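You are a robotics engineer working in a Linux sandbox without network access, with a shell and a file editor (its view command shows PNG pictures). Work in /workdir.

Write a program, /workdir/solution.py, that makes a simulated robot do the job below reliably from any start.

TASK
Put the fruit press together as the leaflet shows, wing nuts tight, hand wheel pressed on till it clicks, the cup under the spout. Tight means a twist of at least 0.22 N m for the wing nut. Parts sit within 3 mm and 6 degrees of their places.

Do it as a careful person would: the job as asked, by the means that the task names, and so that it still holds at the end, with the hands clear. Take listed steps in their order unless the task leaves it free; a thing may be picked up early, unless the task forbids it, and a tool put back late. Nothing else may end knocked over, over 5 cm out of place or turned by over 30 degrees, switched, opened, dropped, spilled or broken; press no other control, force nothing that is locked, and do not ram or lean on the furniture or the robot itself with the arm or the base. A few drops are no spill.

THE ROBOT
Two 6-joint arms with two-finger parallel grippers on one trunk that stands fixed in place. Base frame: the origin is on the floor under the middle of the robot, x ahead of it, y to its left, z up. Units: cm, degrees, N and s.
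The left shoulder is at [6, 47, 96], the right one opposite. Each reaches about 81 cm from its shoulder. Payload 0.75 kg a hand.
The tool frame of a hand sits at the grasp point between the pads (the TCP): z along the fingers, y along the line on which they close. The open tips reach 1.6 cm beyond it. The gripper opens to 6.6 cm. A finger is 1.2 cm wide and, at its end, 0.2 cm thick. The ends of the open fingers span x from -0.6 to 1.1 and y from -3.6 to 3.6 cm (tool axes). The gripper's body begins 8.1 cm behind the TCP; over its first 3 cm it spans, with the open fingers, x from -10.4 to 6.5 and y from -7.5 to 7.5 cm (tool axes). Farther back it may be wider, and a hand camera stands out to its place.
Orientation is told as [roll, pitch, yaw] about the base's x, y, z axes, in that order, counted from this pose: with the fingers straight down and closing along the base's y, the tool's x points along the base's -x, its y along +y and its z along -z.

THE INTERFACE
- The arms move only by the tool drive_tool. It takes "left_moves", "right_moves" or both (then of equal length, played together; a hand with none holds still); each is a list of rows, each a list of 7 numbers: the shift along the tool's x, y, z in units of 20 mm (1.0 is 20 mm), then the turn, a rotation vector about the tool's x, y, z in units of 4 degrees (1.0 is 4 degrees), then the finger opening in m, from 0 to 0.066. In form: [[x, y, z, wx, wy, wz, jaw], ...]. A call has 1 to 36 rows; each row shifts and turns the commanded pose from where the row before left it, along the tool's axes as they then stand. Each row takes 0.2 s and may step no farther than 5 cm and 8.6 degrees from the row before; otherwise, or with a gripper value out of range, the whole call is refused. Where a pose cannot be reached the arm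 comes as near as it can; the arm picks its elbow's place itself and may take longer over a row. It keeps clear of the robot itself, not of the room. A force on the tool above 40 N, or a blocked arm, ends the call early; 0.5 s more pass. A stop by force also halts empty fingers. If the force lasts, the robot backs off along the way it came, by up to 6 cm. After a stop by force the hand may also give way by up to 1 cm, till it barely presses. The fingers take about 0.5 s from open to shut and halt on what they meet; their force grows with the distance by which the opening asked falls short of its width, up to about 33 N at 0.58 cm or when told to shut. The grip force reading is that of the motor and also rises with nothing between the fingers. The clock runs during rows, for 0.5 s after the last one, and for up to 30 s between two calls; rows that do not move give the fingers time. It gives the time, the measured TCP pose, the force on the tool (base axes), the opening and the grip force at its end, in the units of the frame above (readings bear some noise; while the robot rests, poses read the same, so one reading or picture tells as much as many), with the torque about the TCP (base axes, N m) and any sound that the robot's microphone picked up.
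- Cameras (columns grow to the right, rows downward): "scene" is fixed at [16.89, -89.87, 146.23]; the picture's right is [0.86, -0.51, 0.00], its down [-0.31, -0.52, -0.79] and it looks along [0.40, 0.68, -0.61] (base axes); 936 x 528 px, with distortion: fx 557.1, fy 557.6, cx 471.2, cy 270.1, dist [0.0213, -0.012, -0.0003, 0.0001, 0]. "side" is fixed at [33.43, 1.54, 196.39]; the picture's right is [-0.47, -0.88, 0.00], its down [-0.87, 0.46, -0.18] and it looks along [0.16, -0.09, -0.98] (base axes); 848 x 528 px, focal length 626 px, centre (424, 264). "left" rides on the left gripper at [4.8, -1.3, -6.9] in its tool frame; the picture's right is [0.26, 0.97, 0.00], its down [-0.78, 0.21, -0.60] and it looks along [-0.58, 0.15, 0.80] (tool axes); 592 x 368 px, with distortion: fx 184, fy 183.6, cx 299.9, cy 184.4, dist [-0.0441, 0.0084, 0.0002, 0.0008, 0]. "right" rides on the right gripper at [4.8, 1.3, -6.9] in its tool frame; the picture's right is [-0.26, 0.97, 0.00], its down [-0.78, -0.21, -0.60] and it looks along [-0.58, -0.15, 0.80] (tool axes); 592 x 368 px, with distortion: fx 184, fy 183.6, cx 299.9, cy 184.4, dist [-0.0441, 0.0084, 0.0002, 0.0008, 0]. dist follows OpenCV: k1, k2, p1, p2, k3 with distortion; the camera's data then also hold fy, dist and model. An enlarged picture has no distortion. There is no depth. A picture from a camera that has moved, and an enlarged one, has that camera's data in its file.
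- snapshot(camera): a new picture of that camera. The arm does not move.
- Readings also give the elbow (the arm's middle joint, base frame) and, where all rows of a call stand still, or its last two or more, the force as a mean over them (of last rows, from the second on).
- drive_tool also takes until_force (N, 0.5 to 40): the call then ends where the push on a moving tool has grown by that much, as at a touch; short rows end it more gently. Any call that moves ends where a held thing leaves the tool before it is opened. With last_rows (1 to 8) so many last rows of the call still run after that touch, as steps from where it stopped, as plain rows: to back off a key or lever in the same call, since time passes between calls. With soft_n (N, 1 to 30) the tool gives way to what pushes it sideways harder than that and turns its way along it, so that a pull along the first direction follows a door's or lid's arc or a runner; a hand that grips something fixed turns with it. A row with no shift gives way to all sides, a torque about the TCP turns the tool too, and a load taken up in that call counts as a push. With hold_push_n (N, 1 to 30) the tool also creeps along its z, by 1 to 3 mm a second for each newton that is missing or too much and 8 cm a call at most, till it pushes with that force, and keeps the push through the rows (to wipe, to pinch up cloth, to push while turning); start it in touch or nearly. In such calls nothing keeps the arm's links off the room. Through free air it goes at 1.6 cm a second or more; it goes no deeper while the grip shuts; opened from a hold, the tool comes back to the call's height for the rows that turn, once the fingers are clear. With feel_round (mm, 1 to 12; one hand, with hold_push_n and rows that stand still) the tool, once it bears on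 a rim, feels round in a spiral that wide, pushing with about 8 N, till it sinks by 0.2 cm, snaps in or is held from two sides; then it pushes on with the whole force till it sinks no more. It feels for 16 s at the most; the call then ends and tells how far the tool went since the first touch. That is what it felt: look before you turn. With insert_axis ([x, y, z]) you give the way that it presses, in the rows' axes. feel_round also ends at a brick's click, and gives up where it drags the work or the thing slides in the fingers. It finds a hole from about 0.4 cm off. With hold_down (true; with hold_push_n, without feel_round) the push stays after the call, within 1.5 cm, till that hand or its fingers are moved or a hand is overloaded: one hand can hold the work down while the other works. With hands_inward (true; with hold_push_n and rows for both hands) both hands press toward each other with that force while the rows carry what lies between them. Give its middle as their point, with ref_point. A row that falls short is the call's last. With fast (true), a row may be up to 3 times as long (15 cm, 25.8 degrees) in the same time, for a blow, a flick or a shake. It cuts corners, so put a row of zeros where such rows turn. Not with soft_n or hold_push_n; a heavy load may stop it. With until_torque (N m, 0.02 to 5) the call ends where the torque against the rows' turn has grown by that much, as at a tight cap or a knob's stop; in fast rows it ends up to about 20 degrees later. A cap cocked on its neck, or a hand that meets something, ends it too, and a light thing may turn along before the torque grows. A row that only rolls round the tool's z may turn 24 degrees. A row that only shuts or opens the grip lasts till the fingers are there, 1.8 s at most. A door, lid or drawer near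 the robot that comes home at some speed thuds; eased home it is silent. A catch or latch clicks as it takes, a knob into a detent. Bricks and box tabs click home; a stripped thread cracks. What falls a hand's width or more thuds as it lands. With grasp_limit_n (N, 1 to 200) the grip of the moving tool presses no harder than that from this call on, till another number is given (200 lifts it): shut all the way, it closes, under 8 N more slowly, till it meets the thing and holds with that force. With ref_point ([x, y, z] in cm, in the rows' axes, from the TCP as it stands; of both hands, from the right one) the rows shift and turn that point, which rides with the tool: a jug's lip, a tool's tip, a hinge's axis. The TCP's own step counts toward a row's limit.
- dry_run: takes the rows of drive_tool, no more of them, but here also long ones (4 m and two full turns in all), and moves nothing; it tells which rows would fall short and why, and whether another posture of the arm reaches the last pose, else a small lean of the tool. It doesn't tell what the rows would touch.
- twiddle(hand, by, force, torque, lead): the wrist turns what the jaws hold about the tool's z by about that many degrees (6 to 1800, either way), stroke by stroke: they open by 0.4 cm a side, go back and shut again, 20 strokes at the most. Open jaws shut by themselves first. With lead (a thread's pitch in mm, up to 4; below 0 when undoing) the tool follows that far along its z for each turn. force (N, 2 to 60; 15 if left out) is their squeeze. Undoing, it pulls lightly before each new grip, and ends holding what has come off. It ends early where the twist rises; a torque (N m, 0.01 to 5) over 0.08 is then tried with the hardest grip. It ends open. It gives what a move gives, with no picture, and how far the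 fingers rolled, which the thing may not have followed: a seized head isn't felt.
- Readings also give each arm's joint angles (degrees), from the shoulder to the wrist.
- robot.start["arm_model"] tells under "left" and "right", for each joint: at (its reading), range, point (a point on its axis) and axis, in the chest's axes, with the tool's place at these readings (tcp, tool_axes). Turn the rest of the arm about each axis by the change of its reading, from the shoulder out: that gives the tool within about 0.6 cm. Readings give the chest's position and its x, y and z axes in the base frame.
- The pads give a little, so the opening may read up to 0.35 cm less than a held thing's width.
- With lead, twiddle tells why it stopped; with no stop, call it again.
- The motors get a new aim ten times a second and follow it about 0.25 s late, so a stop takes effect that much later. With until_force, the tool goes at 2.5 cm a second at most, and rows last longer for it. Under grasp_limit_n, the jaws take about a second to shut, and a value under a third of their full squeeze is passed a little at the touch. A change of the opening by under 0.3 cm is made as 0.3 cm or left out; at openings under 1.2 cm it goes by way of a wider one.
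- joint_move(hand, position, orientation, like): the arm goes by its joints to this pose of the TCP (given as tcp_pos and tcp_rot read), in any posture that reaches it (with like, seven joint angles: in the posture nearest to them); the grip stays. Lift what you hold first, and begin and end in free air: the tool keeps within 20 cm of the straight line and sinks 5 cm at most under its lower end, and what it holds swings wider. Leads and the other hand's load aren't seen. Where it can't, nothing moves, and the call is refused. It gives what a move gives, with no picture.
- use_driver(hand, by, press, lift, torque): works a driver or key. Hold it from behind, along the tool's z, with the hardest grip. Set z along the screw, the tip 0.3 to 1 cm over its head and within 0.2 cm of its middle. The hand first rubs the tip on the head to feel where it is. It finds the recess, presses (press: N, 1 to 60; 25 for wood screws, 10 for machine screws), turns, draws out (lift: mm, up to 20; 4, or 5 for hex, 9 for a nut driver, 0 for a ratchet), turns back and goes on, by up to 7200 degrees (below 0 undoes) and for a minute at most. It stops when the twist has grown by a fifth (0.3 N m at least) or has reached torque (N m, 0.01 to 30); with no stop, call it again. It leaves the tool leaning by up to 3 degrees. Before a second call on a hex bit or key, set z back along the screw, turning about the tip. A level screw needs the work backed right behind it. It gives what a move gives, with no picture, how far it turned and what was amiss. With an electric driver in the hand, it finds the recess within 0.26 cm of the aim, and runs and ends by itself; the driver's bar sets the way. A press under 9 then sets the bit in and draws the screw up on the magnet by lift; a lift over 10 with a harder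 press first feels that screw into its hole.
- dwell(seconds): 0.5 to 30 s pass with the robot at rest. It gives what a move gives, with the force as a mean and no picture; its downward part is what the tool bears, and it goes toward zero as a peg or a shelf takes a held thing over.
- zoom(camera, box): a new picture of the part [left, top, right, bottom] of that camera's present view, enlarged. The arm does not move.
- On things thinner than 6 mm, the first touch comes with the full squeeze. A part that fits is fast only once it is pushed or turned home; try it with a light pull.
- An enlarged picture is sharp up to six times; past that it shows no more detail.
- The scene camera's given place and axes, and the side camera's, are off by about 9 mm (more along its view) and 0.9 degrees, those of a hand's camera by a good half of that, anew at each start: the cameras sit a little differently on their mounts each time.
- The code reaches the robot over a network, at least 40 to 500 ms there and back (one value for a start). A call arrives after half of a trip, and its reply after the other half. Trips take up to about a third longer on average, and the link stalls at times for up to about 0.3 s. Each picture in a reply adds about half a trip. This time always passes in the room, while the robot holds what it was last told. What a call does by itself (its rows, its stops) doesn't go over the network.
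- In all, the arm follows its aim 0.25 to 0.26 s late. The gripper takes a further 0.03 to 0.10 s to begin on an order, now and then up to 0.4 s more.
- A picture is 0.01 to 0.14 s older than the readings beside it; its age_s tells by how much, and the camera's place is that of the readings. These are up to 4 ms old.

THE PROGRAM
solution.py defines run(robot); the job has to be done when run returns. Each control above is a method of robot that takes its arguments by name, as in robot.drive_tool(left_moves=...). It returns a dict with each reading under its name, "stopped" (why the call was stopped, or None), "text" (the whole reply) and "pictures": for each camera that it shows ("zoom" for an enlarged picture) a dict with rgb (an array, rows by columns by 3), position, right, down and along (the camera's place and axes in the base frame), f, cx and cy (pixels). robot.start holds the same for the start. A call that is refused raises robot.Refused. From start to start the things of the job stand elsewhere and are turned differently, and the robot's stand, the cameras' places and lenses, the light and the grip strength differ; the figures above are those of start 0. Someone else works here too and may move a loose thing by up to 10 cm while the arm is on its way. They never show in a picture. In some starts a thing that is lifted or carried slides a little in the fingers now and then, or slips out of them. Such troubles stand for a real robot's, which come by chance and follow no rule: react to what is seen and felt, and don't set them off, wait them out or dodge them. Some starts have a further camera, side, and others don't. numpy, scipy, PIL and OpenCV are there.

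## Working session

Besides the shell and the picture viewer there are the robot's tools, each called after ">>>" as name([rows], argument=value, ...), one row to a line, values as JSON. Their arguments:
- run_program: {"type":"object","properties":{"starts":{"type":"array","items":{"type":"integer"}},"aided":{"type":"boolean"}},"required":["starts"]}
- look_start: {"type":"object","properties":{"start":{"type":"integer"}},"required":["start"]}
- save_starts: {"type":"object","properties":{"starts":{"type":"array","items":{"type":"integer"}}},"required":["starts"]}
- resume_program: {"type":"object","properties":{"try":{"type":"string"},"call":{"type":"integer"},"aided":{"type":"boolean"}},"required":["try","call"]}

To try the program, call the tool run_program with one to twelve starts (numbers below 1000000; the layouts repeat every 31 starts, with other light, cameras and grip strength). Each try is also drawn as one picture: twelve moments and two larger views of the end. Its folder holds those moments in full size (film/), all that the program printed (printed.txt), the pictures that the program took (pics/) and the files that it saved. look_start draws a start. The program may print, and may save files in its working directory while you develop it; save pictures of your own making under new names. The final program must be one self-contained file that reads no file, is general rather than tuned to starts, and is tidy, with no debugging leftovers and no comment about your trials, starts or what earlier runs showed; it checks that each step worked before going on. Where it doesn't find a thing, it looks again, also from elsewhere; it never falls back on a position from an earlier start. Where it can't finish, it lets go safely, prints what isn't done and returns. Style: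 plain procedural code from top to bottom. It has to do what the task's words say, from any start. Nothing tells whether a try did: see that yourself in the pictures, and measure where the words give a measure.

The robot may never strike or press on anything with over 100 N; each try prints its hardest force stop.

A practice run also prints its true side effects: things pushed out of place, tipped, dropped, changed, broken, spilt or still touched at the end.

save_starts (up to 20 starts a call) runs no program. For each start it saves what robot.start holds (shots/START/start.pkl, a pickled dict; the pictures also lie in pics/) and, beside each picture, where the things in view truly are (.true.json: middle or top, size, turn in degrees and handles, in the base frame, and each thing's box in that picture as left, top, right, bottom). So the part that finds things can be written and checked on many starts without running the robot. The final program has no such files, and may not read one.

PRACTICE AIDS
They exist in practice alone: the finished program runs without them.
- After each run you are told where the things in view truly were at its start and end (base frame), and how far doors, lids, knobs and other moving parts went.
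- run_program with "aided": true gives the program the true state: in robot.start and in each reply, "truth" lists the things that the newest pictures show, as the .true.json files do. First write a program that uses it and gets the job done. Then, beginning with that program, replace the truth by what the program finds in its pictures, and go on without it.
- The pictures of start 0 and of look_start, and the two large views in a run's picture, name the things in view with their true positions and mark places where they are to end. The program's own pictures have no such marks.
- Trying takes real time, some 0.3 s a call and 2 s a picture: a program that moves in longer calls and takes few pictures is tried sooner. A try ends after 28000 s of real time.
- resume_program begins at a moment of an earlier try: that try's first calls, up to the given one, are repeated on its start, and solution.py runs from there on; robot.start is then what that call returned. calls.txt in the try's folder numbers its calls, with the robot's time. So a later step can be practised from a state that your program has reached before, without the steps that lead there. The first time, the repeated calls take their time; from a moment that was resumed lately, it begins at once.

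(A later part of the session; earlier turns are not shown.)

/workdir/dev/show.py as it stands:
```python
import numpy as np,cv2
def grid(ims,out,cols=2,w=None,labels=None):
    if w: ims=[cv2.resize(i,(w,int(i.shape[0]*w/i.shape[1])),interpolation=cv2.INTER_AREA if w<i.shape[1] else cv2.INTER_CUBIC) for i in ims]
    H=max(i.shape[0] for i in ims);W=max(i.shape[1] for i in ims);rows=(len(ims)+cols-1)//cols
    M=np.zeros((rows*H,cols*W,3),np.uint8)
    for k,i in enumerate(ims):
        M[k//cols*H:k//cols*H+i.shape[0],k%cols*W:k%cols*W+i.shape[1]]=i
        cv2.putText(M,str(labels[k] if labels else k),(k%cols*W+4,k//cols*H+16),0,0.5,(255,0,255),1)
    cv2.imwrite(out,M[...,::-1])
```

>>> run_program(starts=[35,36,38,44,45,47,58,46,43], aided=true)

```text
start 35: the program ran to its end; ended at 1136 s after 478 calls; force stops 0; side effects: none; picture: runs/050_start35/film.png
truly, at the start (base frame, cm): oak stave middle [45.2, 34.0, 79.3], turned -87.0 degrees; oak stave middle [45.5, 28.8, 79.3], turned -87.0 degrees; oak stave middle [45.8, 23.6, 79.3], turned -87.0 degrees; oak stave middle [46.1, 18.4, 79.3], turned -87.0 degrees; oak stave middle [46.4, 13.2, 79.3], turned -87.0 degrees; oak stave middle [45.2, -27.6, 79.3], turned -95.0 degrees; oak stave middle [44.7, -32.8, 79.3], turned -95.0 degrees; oak stave middle [44.3, -38.0, 79.3], turned -95.0 degrees; oak stave middle [43.9, -43.2, 79.3], turned -95.0 degrees; oak stave middle [43.4, -48.4, 79.3], turned -95.0 degrees; post sleeve middle [35.4, -2.8, 77.0], turned -21.0 degrees; post sleeve middle [32.3, -37.7, 77.0], turned 152.0 degrees; strainer disc middle [34.2, 36.6, 75.5], turned 175.0 degrees; basket hoop middle [58.5, -34.3, 74.7], turned -177.0 degrees; press yoke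 middle [59.3, 13.1, 79.3], turned 106.0 degrees; enamel juice cup middle [40.5, 4.4, 75.9], turned 172.0 degrees
truly, at the end (base frame, cm): oak stave middle [45.2, 34.0, 79.3], turned -87.0 degrees; oak stave middle [45.5, 28.8, 79.3], turned -87.0 degrees; oak stave middle [45.8, 23.6, 79.3], turned -87.0 degrees; oak stave middle [46.1, 18.4, 79.3], turned -87.0 degrees; oak stave middle [46.4, 13.2, 79.3], turned -87.0 degrees; oak stave middle [45.2, -27.6, 79.3], turned -95.0 degrees; oak stave middle [44.7, -32.8, 79.3], turned -95.0 degrees; oak stave middle [44.3, -38.0, 79.3], turned -95.0 degrees; oak stave middle [43.9, -43.2, 79.3], turned -95.0 degrees; oak stave middle [43.4, -48.4, 79.3], turned -95.0 degrees; post sleeve middle [50.0, -0.2, 88.8], turned 22.0 degrees; post sleeve middle [50.0, -19.9, 88.8], turned 164.0 degrees; strainer disc middle [34.2, 36.6, 75.5], turned 175.0 degrees; basket hoop middle [58.5, -34.3, 74.7], turned -177.0 degrees; press yoke middle [50.0, -10.0, 94.9], turned 90.0 degrees; enamel juice cup middle [40.5, 4.4, 75.9], turned 172.0 degrees
trying again: the robot refused a move
trying again: there is no free way for the arm
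trying again: there is no free way for the arm
trying again: there is no free way for the arm
trying again: there is no free way for the arm
trying again: there is no free way for the arm
giving up: a wing nut could not be tightened; not done: the right wing nut, the hand wheel, the cup

start 36: the program ran to its end; ended at 930 s after 503 calls; force stops 1, the hardest at 40 N; side effects: none; picture: runs/050_start36/film.png
truly, at the start (base frame, cm): oak stave middle [45.2, 34.1, 79.3], turned -92.0 degrees; oak stave middle [45.0, 28.9, 79.3], turned -92.0 degrees; oak stave middle [44.8, 23.7, 79.3], turned -92.0 degrees; oak stave middle [44.6, 18.5, 79.3], turned -92.0 degrees; oak stave middle [44.4, 13.3, 79.3], turned -92.0 degrees; oak stave middle [47.5, -28.3, 79.3], turned -102.0 degrees; oak stave middle [46.4, -33.3, 79.3], turned -102.0 degrees; oak stave middle [45.2, -38.4, 79.3], turned -102.0 degrees; oak stave middle [44.1, -43.5, 79.3], turned -102.0 degrees; oak stave middle [43.0, -48.6, 79.3], turned -102.0 degrees; post sleeve middle [51.9, 44.8, 77.0], turned -63.0 degrees; post sleeve middle [39.6, -19.0, 77.0], turned 147.0 degrees; strainer disc middle [35.8, 46.3, 75.5], turned 104.0 degrees; basket hoop middle [62.9, -42.2, 74.7], turned -84.0 degrees; press yoke middle [60.1, 28.1, 79.3], turned 111.0 degrees; enamel juice cup middle [39.8, 4.8, 75.9], turned -107.0 degrees
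truly, at the end (base frame, cm): oak stave middle [45.2, 34.1, 79.3], turned -92.0 degrees; oak stave middle [45.0, 28.9, 79.3], turned -92.0 degrees; oak stave middle [44.8, 23.7, 79.3], turned -92.0 degrees; oak stave middle [44.6, 18.5, 79.3], turned -92.0 degrees; oak stave middle [44.4, 13.3, 79.3], turned -92.0 degrees; oak stave middle [47.5, -28.3, 79.3], turned -102.0 degrees; oak stave middle [46.4, -33.3, 79.3], turned -102.0 degrees; oak stave middle [45.2, -38.4, 79.3], turned -102.0 degrees; oak stave middle [44.1, -43.5, 79.3], turned -102.0 degrees; oak stave middle [43.0, -48.6, 79.3], turned -102.0 degrees; post sleeve middle [49.9, 4.8, 88.8], turned -128.0 degrees; post sleeve middle [50.0, -14.8, 88.8], turned 139.0 degrees; strainer disc middle [35.8, 46.3, 75.5], turned 104.0 degrees; basket hoop middle [62.9, -42.2, 74.7], turned -84.0 degrees; press yoke middle [50.0, -5.1, 94.9], turned 90.0 degrees; enamel juice cup middle [39.8, 4.8, 75.9], turned -107.0 degrees
trying again: the nut is not where it was
trying again: the arm met something on its way
trying again: the nut has shifted
trying again: the robot refused a move
trying again: the robot refused a move
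trying again: the robot refused a move
trying again: the robot refused a move
trying again: there is no free way for the arm
trying again: the robot refused a move
giving up: a wing nut could not be tightened; not done: the right wing nut, the hand wheel, the cup

start 38: the program ran to its end; ended at 632 s after 310 calls; force stops 6, the hardest at 40 N; side effects: none; picture: runs/050_start38/film.png
truly, at the start (base frame, cm): oak stave middle [59.5, 48.8, 79.3], turned -88.0 degrees; oak stave middle [59.7, 43.6, 79.3], turned -88.0 degrees; oak stave middle [59.9, 38.4, 79.3], turned -88.0 degrees; oak stave middle [60.1, 33.2, 79.3], turned -88.0 degrees; oak stave middle [60.3, 28.0, 79.3], turned -88.0 degrees; oak stave middle [59.2, -15.3, 79.3], turned -87.0 degrees; oak stave middle [59.5, -20.5, 79.3], turned -87.0 degrees; oak stave middle [59.8, -25.7, 79.3], turned -87.0 degrees; oak stave middle [60.2, -30.9, 79.3], turned -87.0 degrees; oak stave middle [60.5, -36.0, 79.3], turned -87.0 degrees; post sleeve middle [44.7, 16.5, 77.0], turned -101.0 degrees; post sleeve middle [62.2, -41.5, 77.0], turned -171.0 degrees; strainer disc middle [49.1, 54.4, 75.5], turned 4.0 degrees; basket hoop middle [74.1, -28.8, 74.7], turned -2.0 degrees; press yoke middle [74.6, 27.0, 79.3], turned -113.0 degrees; enamel juice cup middle [50.5, -5.1, 75.9], turned -40.0 degrees
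truly, at the end (base frame, cm): oak stave middle [59.5, 48.8, 79.3], turned -88.0 degrees; oak stave middle [59.7, 43.6, 79.3], turned -88.0 degrees; oak stave middle [59.9, 38.4, 79.3], turned -88.0 degrees; oak stave middle [60.1, 33.2, 79.3], turned -88.0 degrees; oak stave middle [60.3, 28.0, 79.3], turned -88.0 degrees; oak stave middle [59.2, -15.3, 79.3], turned -87.0 degrees; oak stave middle [59.5, -20.5, 79.3], turned -87.0 degrees; oak stave middle [59.8, -25.7, 79.3], turned -87.0 degrees; oak stave middle [60.2, -30.9, 79.3], turned -87.0 degrees; oak stave middle [60.5, -36.0, 79.3], turned -87.0 degrees; post sleeve middle [65.0, 14.8, 88.8], turned -99.0 degrees; post sleeve middle [65.0, -4.8, 88.8], turned -125.0 degrees; strainer disc middle [49.1, 54.4, 75.5], turned 4.0 degrees; basket hoop middle [74.1, -28.8, 74.7], turned -2.0 degrees; press yoke middle [77.6, 35.7, 79.3], turned -60.0 degrees; enamel juice cup middle [50.5, -5.1, 75.9], turned -40.0 degrees
trying again: the arm met something on its way
trying again: the arm met something on its way
trying again: the yoke sticks
trying again: the arm met something on its way
trying again: the arm met something on its way
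trying again: the arm met something on its way
trying again: the arm met something on its way
giving up: the yoke could not be put in its place; not done: the yoke, the left wing nut, the right wing nut, the hand wheel, the cup

start 44: the program ran to its end; ended at 1242 s after 664 calls; force stops 4, the hardest at 50 N; side effects: fp wheel is still touched; picture: runs/050_start44/film.png
truly, at the start (base frame, cm): oak stave middle [50.5, 38.6, 79.3], turned -89.0 degrees; oak stave middle [50.6, 33.4, 79.3], turned -89.0 degrees; oak stave middle [50.7, 28.2, 79.3], turned -89.0 degrees; oak stave middle [50.8, 23.0, 79.3], turned -89.0 degrees; oak stave middle [50.9, 17.8, 79.3], turned -89.0 degrees; oak stave middle [50.5, -23.7, 79.3], turned -99.0 degrees; oak stave middle [49.7, -28.9, 79.3], turned -99.0 degrees; oak stave middle [49.0, -34.0, 79.3], turned -99.0 degrees; oak stave middle [48.2, -39.2, 79.3], turned -99.0 degrees; oak stave middle [47.4, -44.3, 79.3], turned -99.0 degrees; post sleeve middle [43.6, 19.7, 77.0], turned 179.0 degrees; post sleeve middle [67.1, -6.5, 77.0], turned -78.0 degrees; strainer disc middle [43.3, 50.2, 75.5], turned -15.0 degrees; basket hoop middle [65.9, -30.0, 74.7], turned 9.0 degrees; press yoke middle [64.6, 30.3, 79.3], turned -99.0 degrees; enamel juice cup middle [65.8, 8.0, 75.9], turned -140.0 degrees
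truly, at the end (base frame, cm): oak stave middle [50.5, 38.6, 79.3], turned -89.0 degrees; oak stave middle [50.6, 33.4, 79.3], turned -89.0 degrees; oak stave middle [50.7, 28.2, 79.3], turned -89.0 degrees; oak stave middle [50.8, 23.0, 79.3], turned -89.0 degrees; oak stave middle [50.9, 17.8, 79.3], turned -89.0 degrees; oak stave middle [50.5, -23.7, 79.3], turned -99.0 degrees; oak stave middle [49.7, -28.9, 79.3], turned -99.0 degrees; oak stave middle [49.0, -34.0, 79.3], turned -99.0 degrees; oak stave middle [48.2, -39.2, 79.3], turned -99.0 degrees; oak stave middle [47.4, -44.3, 79.3], turned -99.0 degrees; post sleeve middle [55.1, 9.8, 88.8], turned -143.0 degrees; post sleeve middle [55.1, -9.8, 88.8], turned -55.0 degrees; strainer disc middle [43.3, 50.2, 75.5], turned -15.0 degrees; basket hoop middle [65.9, -30.0, 74.7], turned 9.0 degrees; press yoke middle [55.0, 0.1, 94.9], turned -90.0 degrees; enamel juice cup middle [65.8, 8.0, 75.9], turned -140.0 degrees
trying again: the arm met something on its way
trying again: there is no free way for the arm
trying again: there is no free way for the arm
trying again: there is no free way for the arm
trying again: there is no free way for the arm
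trying again: there is no free way for the arm
trying again: there is no free way for the arm
giving up: the wheel could not be put in its place; not done: the hand wheel, the cup

start 45: the program ran to its end; ended at 336 s after 173 calls; force stops 1, the hardest at 40 N; side effects: none; picture: runs/050_start45/film.png
truly, at the start (base frame, cm): oak stave middle [48.4, 32.6, 79.3], turned -105.0 degrees; oak stave middle [47.0, 27.6, 79.3], turned -105.0 degrees; oak stave middle [45.6, 22.5, 79.3], turned -105.0 degrees; oak stave middle [44.3, 17.5, 79.3], turned -105.0 degrees; oak stave middle [42.9, 12.5, 79.3], turned -105.0 degrees; oak stave middle [44.8, -32.5, 79.3], turned -84.0 degrees; oak stave middle [45.3, -37.7, 79.3], turned -84.0 degrees; oak stave middle [45.9, -42.9, 79.3], turned -84.0 degrees; oak stave middle [46.4, -48.0, 79.3], turned -84.0 degrees; oak stave middle [46.9, -53.2, 79.3], turned -84.0 degrees; post sleeve middle [40.2, -25.9, 77.0], turned 157.0 degrees; post sleeve middle [38.6, -18.8, 77.0], turned -41.0 degrees; strainer disc middle [31.2, 30.5, 75.5], turned 130.0 degrees; basket hoop middle [67.2, -38.8, 74.7], turned -21.0 degrees; press yoke middle [61.6, 15.1, 79.3], turned 82.0 degrees; enamel juice cup middle [37.8, 3.9, 75.9], turned -120.0 degrees
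truly, at the end (base frame, cm): oak stave middle [48.4, 32.6, 79.3], turned -105.0 degrees; oak stave middle [47.0, 27.6, 79.3], turned -105.0 degrees; oak stave middle [45.6, 22.5, 79.3], turned -105.0 degrees; oak stave middle [44.3, 17.5, 79.3], turned -105.0 degrees; oak stave middle [42.9, 12.5, 79.3], turned -105.0 degrees; oak stave middle [44.8, -32.5, 79.3], turned -84.0 degrees; oak stave middle [45.3, -37.7, 79.3], turned -84.0 degrees; oak stave middle [45.9, -42.9, 79.3], turned -84.0 degrees; oak stave middle [46.4, -48.0, 79.3], turned -84.0 degrees; oak stave middle [46.9, -53.2, 79.3], turned -84.0 degrees; post sleeve middle [50.0, -19.8, 88.8], turned -178.0 degrees; post sleeve middle [50.0, -0.2, 88.8], turned -57.0 degrees; strainer disc middle [31.2, 30.5, 75.5], turned 130.0 degrees; basket hoop middle [67.2, -38.8, 74.7], turned -21.0 degrees; press yoke middle [51.4, -10.0, 94.9], turned 84.0 degrees; enamel juice cup middle [37.8, 3.9, 75.9], turned -120.0 degrees
trying again: the arm met something on its way
trying again: the yoke slipped out of the fingers
trying again: there is no free way for the arm
trying again: there is no free way for the arm
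trying again: there is no free way for the arm
trying again: there is no free way for the arm
trying again: there is no free way for the arm
giving up: the yoke could not be put in its place; not done: the yoke, the left wing nut, the right wing nut, the hand wheel, the cup

start 47: the program ran to its end; ended at 750 s after 378 calls; force stops 0; side effects: none; picture: runs/050_start47/film.png
truly, at the start (base frame, cm): oak stave middle [47.6, 34.3, 79.3], turned -93.0 degrees; oak stave middle [47.3, 29.1, 79.3], turned -93.0 degrees; oak stave middle [47.0, 23.9, 79.3], turned -93.0 degrees; oak stave middle [46.7, 18.7, 79.3], turned -93.0 degrees; oak stave middle [46.4, 13.5, 79.3], turned -93.0 degrees; oak stave middle [38.5, -13.8, 79.3], turned -75.0 degrees; oak stave middle [39.9, -18.8, 79.3], turned -75.0 degrees; oak stave middle [41.3, -23.8, 79.3], turned -75.0 degrees; oak stave middle [42.7, -28.8, 79.3], turned -75.0 degrees; oak stave middle [44.0, -33.8, 79.3], turned -75.0 degrees; post sleeve middle [30.5, 14.0, 77.0], turned 2.0 degrees; post sleeve middle [37.7, 4.9, 77.0], turned -51.0 degrees; strainer disc middle [39.0, 48.3, 75.5], turned 95.0 degrees; basket hoop middle [71.1, -33.1, 74.7], turned 135.0 degrees; press yoke middle [58.1, 21.0, 79.3], turned -89.0 degrees; enamel juice cup middle [37.6, 22.9, 75.9], turned -4.0 degrees
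truly, at the end (base frame, cm): oak stave middle [47.6, 34.3, 79.3], turned -93.0 degrees; oak stave middle [47.3, 29.1, 79.3], turned -93.0 degrees; oak stave middle [47.0, 23.9, 79.3], turned -93.0 degrees; oak stave middle [46.7, 18.7, 79.3], turned -93.0 degrees; oak stave middle [46.4, 13.5, 79.3], turned -93.0 degrees; oak stave middle [38.5, -13.8, 79.3], turned -75.0 degrees; oak stave middle [39.9, -18.8, 79.3], turned -75.0 degrees; oak stave middle [41.3, -23.8, 79.3], turned -75.0 degrees; oak stave middle [42.7, -28.8, 79.3], turned -75.0 degrees; oak stave middle [44.0, -33.8, 79.3], turned -75.0 degrees; post sleeve middle [50.0, -14.7, 88.8], turned -25.0 degrees; post sleeve middle [50.0, 4.9, 88.8], turned -27.0 degrees; strainer disc middle [39.0, 48.3, 75.5], turned 95.0 degrees; basket hoop middle [71.1, -33.1, 74.7], turned 135.0 degrees; press yoke middle [50.0, -4.9, 94.9], turned -90.0 degrees; enamel juice cup middle [37.6, 22.9, 75.9], turned -4.0 degrees
trying again: the nut has shifted
trying again: no arm can bring the nut to its place
trying again: no arm can bring the nut to its place
trying again: no arm can bring the nut to its place
trying again: no arm can bring the nut to its place
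trying again: no arm can bring the nut to its place
trying again: no arm can bring the nut to its place
giving up: the nut could not be put in its place; not done: the right wing nut, the hand wheel, the cup

start 58: the program ran to its end; ended at 1887 s after 1026 calls; force stops 5, the hardest at 47 N; side effects: none; picture: runs/050_start58/film.png
truly, at the start (base frame, cm): oak stave middle [48.9, 32.7, 79.3], turned -78.0 degrees; oak stave middle [50.0, 27.6, 79.3], turned -78.0 degrees; oak stave middle [51.1, 22.5, 79.3], turned -78.0 degrees; oak stave middle [52.2, 17.4, 79.3], turned -78.0 degrees; oak stave middle [53.4, 12.4, 79.3], turned -78.0 degrees; oak stave middle [51.0, -29.6, 79.3], turned -90.0 degrees; oak stave middle [51.0, -34.8, 79.3], turned -90.0 degrees; oak stave middle [51.0, -40.0, 79.3], turned -90.0 degrees; oak stave middle [51.0, -45.2, 79.3], turned -90.0 degrees; oak stave middle [51.0, -50.4, 79.3], turned -90.0 degrees; post sleeve middle [40.1, 1.2, 77.0], turned -147.0 degrees; post sleeve middle [54.9, -58.2, 77.0], turned 118.0 degrees; strainer disc middle [37.6, 35.9, 75.5], turned -117.0 degrees; basket hoop middle [74.3, -39.1, 74.7], turned 103.0 degrees; press yoke middle [64.3, 7.3, 79.3], turned -86.0 degrees; enamel juice cup middle [32.2, -13.1, 75.9], turned 125.0 degrees
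truly, at the end (base frame, cm): oak stave middle [48.9, 32.7, 79.3], turned -78.0 degrees; oak stave middle [50.0, 27.6, 79.3], turned -78.0 degrees; oak stave middle [51.1, 22.5, 79.3], turned -78.0 degrees; oak stave middle [52.2, 17.4, 79.3], turned -78.0 degrees; oak stave middle [53.4, 12.4, 79.3], turned -78.0 degrees; oak stave middle [51.0, -29.6, 79.3], turned -90.0 degrees; oak stave middle [51.0, -34.8, 79.3], turned -90.0 degrees; oak stave middle [51.0, -40.0, 79.3], turned -90.0 degrees; oak stave middle [51.0, -45.2, 79.3], turned -90.0 degrees; oak stave middle [51.0, -50.4, 79.3], turned -90.0 degrees; post sleeve middle [55.1, -0.2, 88.8], turned -170.0 degrees; post sleeve middle [55.0, -19.8, 88.8], turned 171.0 degrees; strainer disc middle [37.6, 35.9, 75.5], turned -117.0 degrees; basket hoop middle [74.3, -39.1, 74.7], turned 103.0 degrees; press yoke middle [55.0, -10.1, 94.9], turned -90.0 degrees; enamel juice cup middle [42.8, -10.1, 76.2], turned -141.0 degrees
trying again: the arm met something on its way
trying again: the wheel did not go in

start 46: the program ran to its end; ended at 1591 s after 796 calls; force stops 4, the hardest at 51 N; side effects: none; picture: runs/050_start46/film.png
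truly, at the start (base frame, cm): oak stave middle [45.6, 32.9, 79.3], turned -92.0 degrees; oak stave middle [45.5, 27.7, 79.3], turned -92.0 degrees; oak stave middle [45.4, 22.5, 79.3], turned -92.0 degrees; oak stave middle [45.2, 17.3, 79.3], turned -92.0 degrees; oak stave middle [45.1, 12.1, 79.3], turned -92.0 degrees; oak stave middle [39.0, -18.2, 79.3], turned -70.0 degrees; oak stave middle [40.8, -23.1, 79.3], turned -70.0 degrees; oak stave middle [42.6, -28.0, 79.3], turned -70.0 degrees; oak stave middle [44.4, -32.9, 79.3], turned -70.0 degrees; oak stave middle [46.2, -37.7, 79.3], turned -70.0 degrees; post sleeve middle [37.0, 18.2, 77.0], turned -1.0 degrees; post sleeve middle [30.7, -38.0, 77.0], turned 110.0 degrees; strainer disc middle [45.5, 48.0, 75.5], turned 176.0 degrees; basket hoop middle [72.7, -33.0, 74.7], turned -23.0 degrees; press yoke middle [60.0, 22.3, 79.3], turned -66.0 degrees; enamel juice cup middle [35.1, 7.2, 75.9], turned 71.0 degrees
truly, at the end (base frame, cm): oak stave middle [45.6, 32.9, 79.3], turned -92.0 degrees; oak stave middle [45.5, 27.7, 79.3], turned -92.0 degrees; oak stave middle [45.4, 22.5, 79.3], turned -92.0 degrees; oak stave middle [45.2, 17.3, 79.3], turned -92.0 degrees; oak stave middle [45.1, 12.1, 79.3], turned -92.0 degrees; oak stave middle [39.0, -18.2, 79.3], turned -70.0 degrees; oak stave middle [40.8, -23.1, 79.3], turned -70.0 degrees; oak stave middle [42.6, -28.0, 79.3], turned -70.0 degrees; oak stave middle [44.4, -32.9, 79.3], turned -70.0 degrees; oak stave middle [46.2, -37.7, 79.3], turned -70.0 degrees; post sleeve middle [50.1, 4.8, 88.8], turned 30.0 degrees; post sleeve middle [50.0, -14.7, 88.8], turned 125.0 degrees; strainer disc middle [45.5, 48.0, 75.5], turned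 176.0 degrees; basket hoop middle [72.7, -33.0, 74.7], turned -23.0 degrees; press yoke middle [50.0, -5.0, 94.9], turned -90.0 degrees; enamel juice cup middle [37.8, -4.9, 76.2], turned 14.0 degrees
trying again: the cup sits askew

start 43: the program ran to its end; ended at 1278 s after 743 calls; force stops 7, the hardest at 55 N; side effects: none; picture: runs/050_start43/film.png
truly, at the start (base frame, cm): oak stave middle [39.9, 22.2, 79.3], turned -80.0 degrees; oak stave middle [40.8, 17.1, 79.3], turned -80.0 degrees; oak stave middle [41.7, 12.0, 79.3], turned -80.0 degrees; oak stave middle [42.6, 6.8, 79.3], turned -80.0 degrees; oak stave middle [43.5, 1.7, 79.3], turned -80.0 degrees; oak stave middle [55.0, -29.2, 79.3], turned -104.0 degrees; oak stave middle [53.8, -34.2, 79.3], turned -104.0 degrees; oak stave middle [52.5, -39.3, 79.3], turned -104.0 degrees; oak stave middle [51.2, -44.3, 79.3], turned -104.0 degrees; oak stave middle [49.9, -49.3, 79.3], turned -104.0 degrees; post sleeve middle [67.3, -9.7, 77.0], turned 135.0 degrees; post sleeve middle [47.2, -19.0, 77.0], turned 97.0 degrees; strainer disc middle [43.4, 45.6, 75.5], turned 18.0 degrees; basket hoop middle [73.6, -47.1, 74.7], turned -129.0 degrees; press yoke middle [62.9, 16.7, 79.3], turned 81.0 degrees; enamel juice cup middle [39.3, -25.6, 75.9], turned 74.0 degrees
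truly, at the end (base frame, cm): oak stave middle [39.9, 22.2, 79.3], turned -80.0 degrees; oak stave middle [40.8, 17.1, 79.3], turned -80.0 degrees; oak stave middle [41.7, 12.0, 79.3], turned -80.0 degrees; oak stave middle [42.6, 6.8, 79.3], turned -80.0 degrees; oak stave middle [43.5, 1.7, 79.3], turned -80.0 degrees; oak stave middle [55.0, -29.2, 79.3], turned -104.0 degrees; oak stave middle [53.8, -34.2, 79.3], turned -104.0 degrees; oak stave middle [52.5, -39.3, 79.3], turned -104.0 degrees; oak stave middle [51.2, -44.3, 79.3], turned -104.0 degrees; oak stave middle [49.9, -49.3, 79.3], turned -104.0 degrees; post sleeve middle [55.0, -19.9, 88.8], turned 160.0 degrees; post sleeve middle [55.0, -0.2, 88.8], turned 126.0 degrees; strainer disc middle [43.4, 45.6, 75.5], turned 18.0 degrees; basket hoop middle [73.6, -47.1, 74.7], turned -129.0 degrees; press yoke middle [55.0, -10.1, 94.9], turned 90.0 degrees; enamel juice cup middle [42.7, -10.1, 76.2], turned 141.0 degrees
trying again: the yoke slipped out of the fingers
trying again: the wheel did not go in
```

```bash
cd /workdir; ls; ls dev dev/src; wc -l dev/src/*.py; cat dev/cfg.py; cat solution.py; cat dev/full.py
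```

```text
dev
mont.py
ortho.py
pics
runs
shots
solution.py
start0
stats.py
dev:
__pycache__
b_patch.py
b_solids_old.py
bad.py
cam.py
cfg.py
cols.py
cover.py
dbg.py
exp1.py
exp10.py
exp11.py
exp12.py
exp13.py
exp14.py
exp15.py
exp16.py
exp17.py
exp18.py
exp2.py
exp3.py
exp4.py
exp5.py
exp6.py
exp7.py
exp8.py
exp9.py
exp_util.py
fitfing.py
full.py
harness.py
kin.py
lay_a.pkl
lay_b.pkl
layouts.py
lg.py
load.py
log.txt
m2.pkl
m3.pkl
meas1.py
meas2.py
meas3.py
meas4.py
meas5.py
mock.py
modelfit.py
models0.py
mon.sh
p1.py
p10.py
p2.py
p3.py
p4.py
p5.py
p6.py
p7.py
p8.py
p9.py
patch.py
pk.py
q.sh
rd.sh
rv.py
sh.py
show.py
src
src_v1
src_v2
src_v3
src_v4
st_jaw.py
t_a.py
t_arm.py
t_f.py
t_mf.py
t_nut.py
t_nutfit.py
t_nuthold.py
t_nutplan.py
t_nutq.py
t_nutroll.py
t_plan.py
t_pock.py
t_search.py
t_tilt.py
t_why.py
tri.py
vis0.py
why.py

dev/src:
a_math.py
b_solids.py
c_kinematics.py
d_parts.py
e_state.py
f_vision.py
g_search.py
h_plan.py
i_motion.py
j_look.py
k_handle.py
l_fasten.py
m_job.py
    92 dev/src/a_math.py
   160 dev/src/b_solids.py
    63 dev/src/c_kinematics.py
   110 dev/src/d_parts.py
   129 dev/src/e_state.py
   151 dev/src/f_vision.py
    96 dev/src/g_search.py
   428 dev/src/h_plan.py
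   171 dev/src/i_motion.py
   204 dev/src/j_look.py
   272 dev/src/k_handle.py
   134 dev/src/l_fasten.py
   136 dev/src/m_job.py
  2146 total
SKIP=('strainer','staves','hoop')
import sys; sys.path.insert(0,'/workdir/dev')
from full import run
# dev runner: the whole job with logs and checkpoints
import harness
from harness import *
from show import grid
def wrap_(name,before=None,after=None):
    f=G[name]
    def w(*a,**k):
        if before: before(*a,**k)
        r=f(*a,**k)
        if after: after(r,*a,**k)
        return r
    G[name]=w
def shots(p,r=3,cams=None,th=()):
    ims=[]
    for c in cams or world.cameras:
        if sees(c,ball(p,1.5))>0.1:
            v=take_view(c,ball(p,r));ims.append(draw(v,th) if th else v.rgb)
    if ims: grid(ims,f'shot_{DEV.n}.jpg',cols=2,w=700)
def truth_of(thing):
    c=apply(place(thing),thing.kind.middle)
    L=[t for t in DEV.truth or [] if thing.kind.name in t['name'] and 'centre' in t]
    if not L: return ''
    t=min(L,key=lambda t:norm(np.array(t['centre'])-c));return f"truth{np.array(t['centre'])} est{c}"
def say(*a): log('SAY',*a);print(*a)
G['print']=say
wrap_('choose_move',after=lambda r,*a:(lambda m,last:log(f'MOVE {m.thing.kind.name} {m.arm.name} {gname(m.grip)} cost {m.cost:.1f}',place(m.thing)[:2,3],'direct' if last else f'relay {m.put.spot.places[0][:2,3]}','idx',m.put.index,'open',m.take.opening,m.put.opening))(*r))
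wrap_('hold',before=lambda arm,thing,grip:log('  held',arm.opening,gap(inverse(grip),inverse(tool_pose(arm))@place(thing))))
wrap_('peck',after=lambda r,m,*a:log('  peck',r,miss_of(m)))
wrap_('lower',after=lambda r,m:log('  lower',r,miss_of(m),DEV.reply[m.arm.name+'_ft_force']))
wrap_('inspect',after=lambda r,t,*p:log('  inspect',t.kind.name,(inverse(place(world.base))@place(t))[:3,3],f'lean {lean(place(t)):.1f}',err_of(t)))
def err_of(thing):
    B=place(world.base);N=at(*(np.round(B[:2,3]/5)*5),74);c=apply(N@inverse(B)@place(thing),thing.kind.middle)
    L=[t for t in DEV.truth or [] if thing.kind.name in t['name'] and 'centre' in t]
    if not L: return ''
    t=min(L,key=lambda t:norm(np.array(t['centre'])-c));return f"err{c-t['centre']} tilt {t.get('tilt')}/{abs(wrap(lean(place(thing)),180)):.0f}"
wrap_('look_at_seat',after=lambda r,m,c:log('  seat look',r,*[v.camera.name for v in DEV.rec],'doubt',widest_doubt(m),err_of(m.thing)))
import io
DEV.rec=[]
_tv=G['take_view']
def tv_(camera,points=None):
    v=_tv(camera,points);DEV.rec.append(v);return v
G['take_view']=tv_
def slim(v): return Record(camera=v.camera.name,lens=v.lens,stance=v.stance,png=cv2.imencode('.png',v.rgb,[16,1])[1])
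def recorded(name):
    f=G[name]
    def w(*a,**k):
        b=io.BytesIO();P_(b).dump(({k:v for k,v in vars(world).items()},[x for x in a if not(isinstance(x,list) and x and hasattr(x[0],'image'))]));n=DEV.n;DEV.rec=[]
        given=[v for x in a if isinstance(x,list) and x and hasattr(x[0],'image') for v in x]
        r=f(*a,**k)
        if DEV.rec and cfg.get('REC',True) and (name=='look' or DEV.step>1):
            os.makedirs('rec',exist_ok=True)
            st=[fr.name for fr in traceback.extract_stack() if fr.name not in('w','<lambda>')][-5:]
            with open(f'rec/{n}_{name}.pkl','wb') as o: P_(o).dump(dict(state=b.getvalue(),views=[slim(v) for v in DEV.rec],given=[slim(v) for v in given],truth=DEV.truth,stack=st,result=r,after=(world.x,np.diag(world.P).copy())))
        return r
    G[name]=w
recorded('look');recorded('find')
class Slim(P_):
    pass
wrap_('turn_nut',after=lambda r,t,v:log('  nut pose',place(t)[:3,3],f'lean {lean(place(t)):.0f} roll {np.degrees(np.arcsin(place(t)[2,0])):.0f} yaw {heading(place(t)[:3,0]):.0f}'))
wrap_('start_thread',after=lambda r,*a:log('  thread',r))
wrap_('press_home',after=lambda r,*a:log('  click',r))
wrap_('lose',before=lambda t:log('  LOSE',t.kind.name,place(t)[:3,3]))
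wrap_('locate',after=lambda r,t:log('  LOCATE',t.kind.name,r,place(t)[:3,3]))
wrap_('put_aside',before=lambda a:log('  PUT ASIDE'))
wrap_('swing',after=lambda r,arm,side,az,h,jaw,**k:DEV.swings.append(f'{az:.0f}:{r:.2f}' + (f'/{arm.opening:.2f}' if not jaw else 'o')))
DEV.swings=[]
def once(name):
    """finished top-level calls are remembered so that a resumed run skips them"""
    f=G[name]
    def w(*a,**k):
        if DEV.inside: return f(*a,**k)
        DEV.step+=1
        if DEV.step<=len(DEV.done): return DEV.done[DEV.step-1]
        if DEV.step>DEV.stop: raise Stop
        DEV.inside=True
        try: r=f(*a,**k)
        finally:
            DEV.inside=False
            if DEV.swings: log('  swings',' '.join(DEV.swings));DEV.swings.clear()
        DEV.done.append(r)
        if name=='survey': inventory();log('lost',[t.kind.name for t in world.lost])
        checkpoint(f'{DEV.step} {name}',DEV.done)
        return r
    G[name]=w
class Stop(Exception): pass
DEV.step=0;DEV.done=[];DEV.inside=False;DEV.stop=999
for n in ('survey','pocket_order','install','tighten'): once(n)
cfg={};exec(open('/workdir/dev/cfg.py').read(),globals(),cfg)
def main(robot):
    if robot.start['t']>1:
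        DEV.reply=robot.start
        G['set_up']=lambda r:None
        DEV.done=restore(cfg['CK'],robot)
    DEV.stop=cfg.get('STOP',999);DEV.fits=cfg.get('FITS',False)
    G['STEPS']=[(n,G[f.__name__] if f.__name__!='w' else f,*d) for n,f,*d in G['STEPS'] if not any(x in n for x in cfg.get('SKIP',()))]
    with suppress(Stop):
        if 'hook' in cfg: cfg['hook']()
        harness.run(robot)
def run(robot): guarded(main,robot)
```

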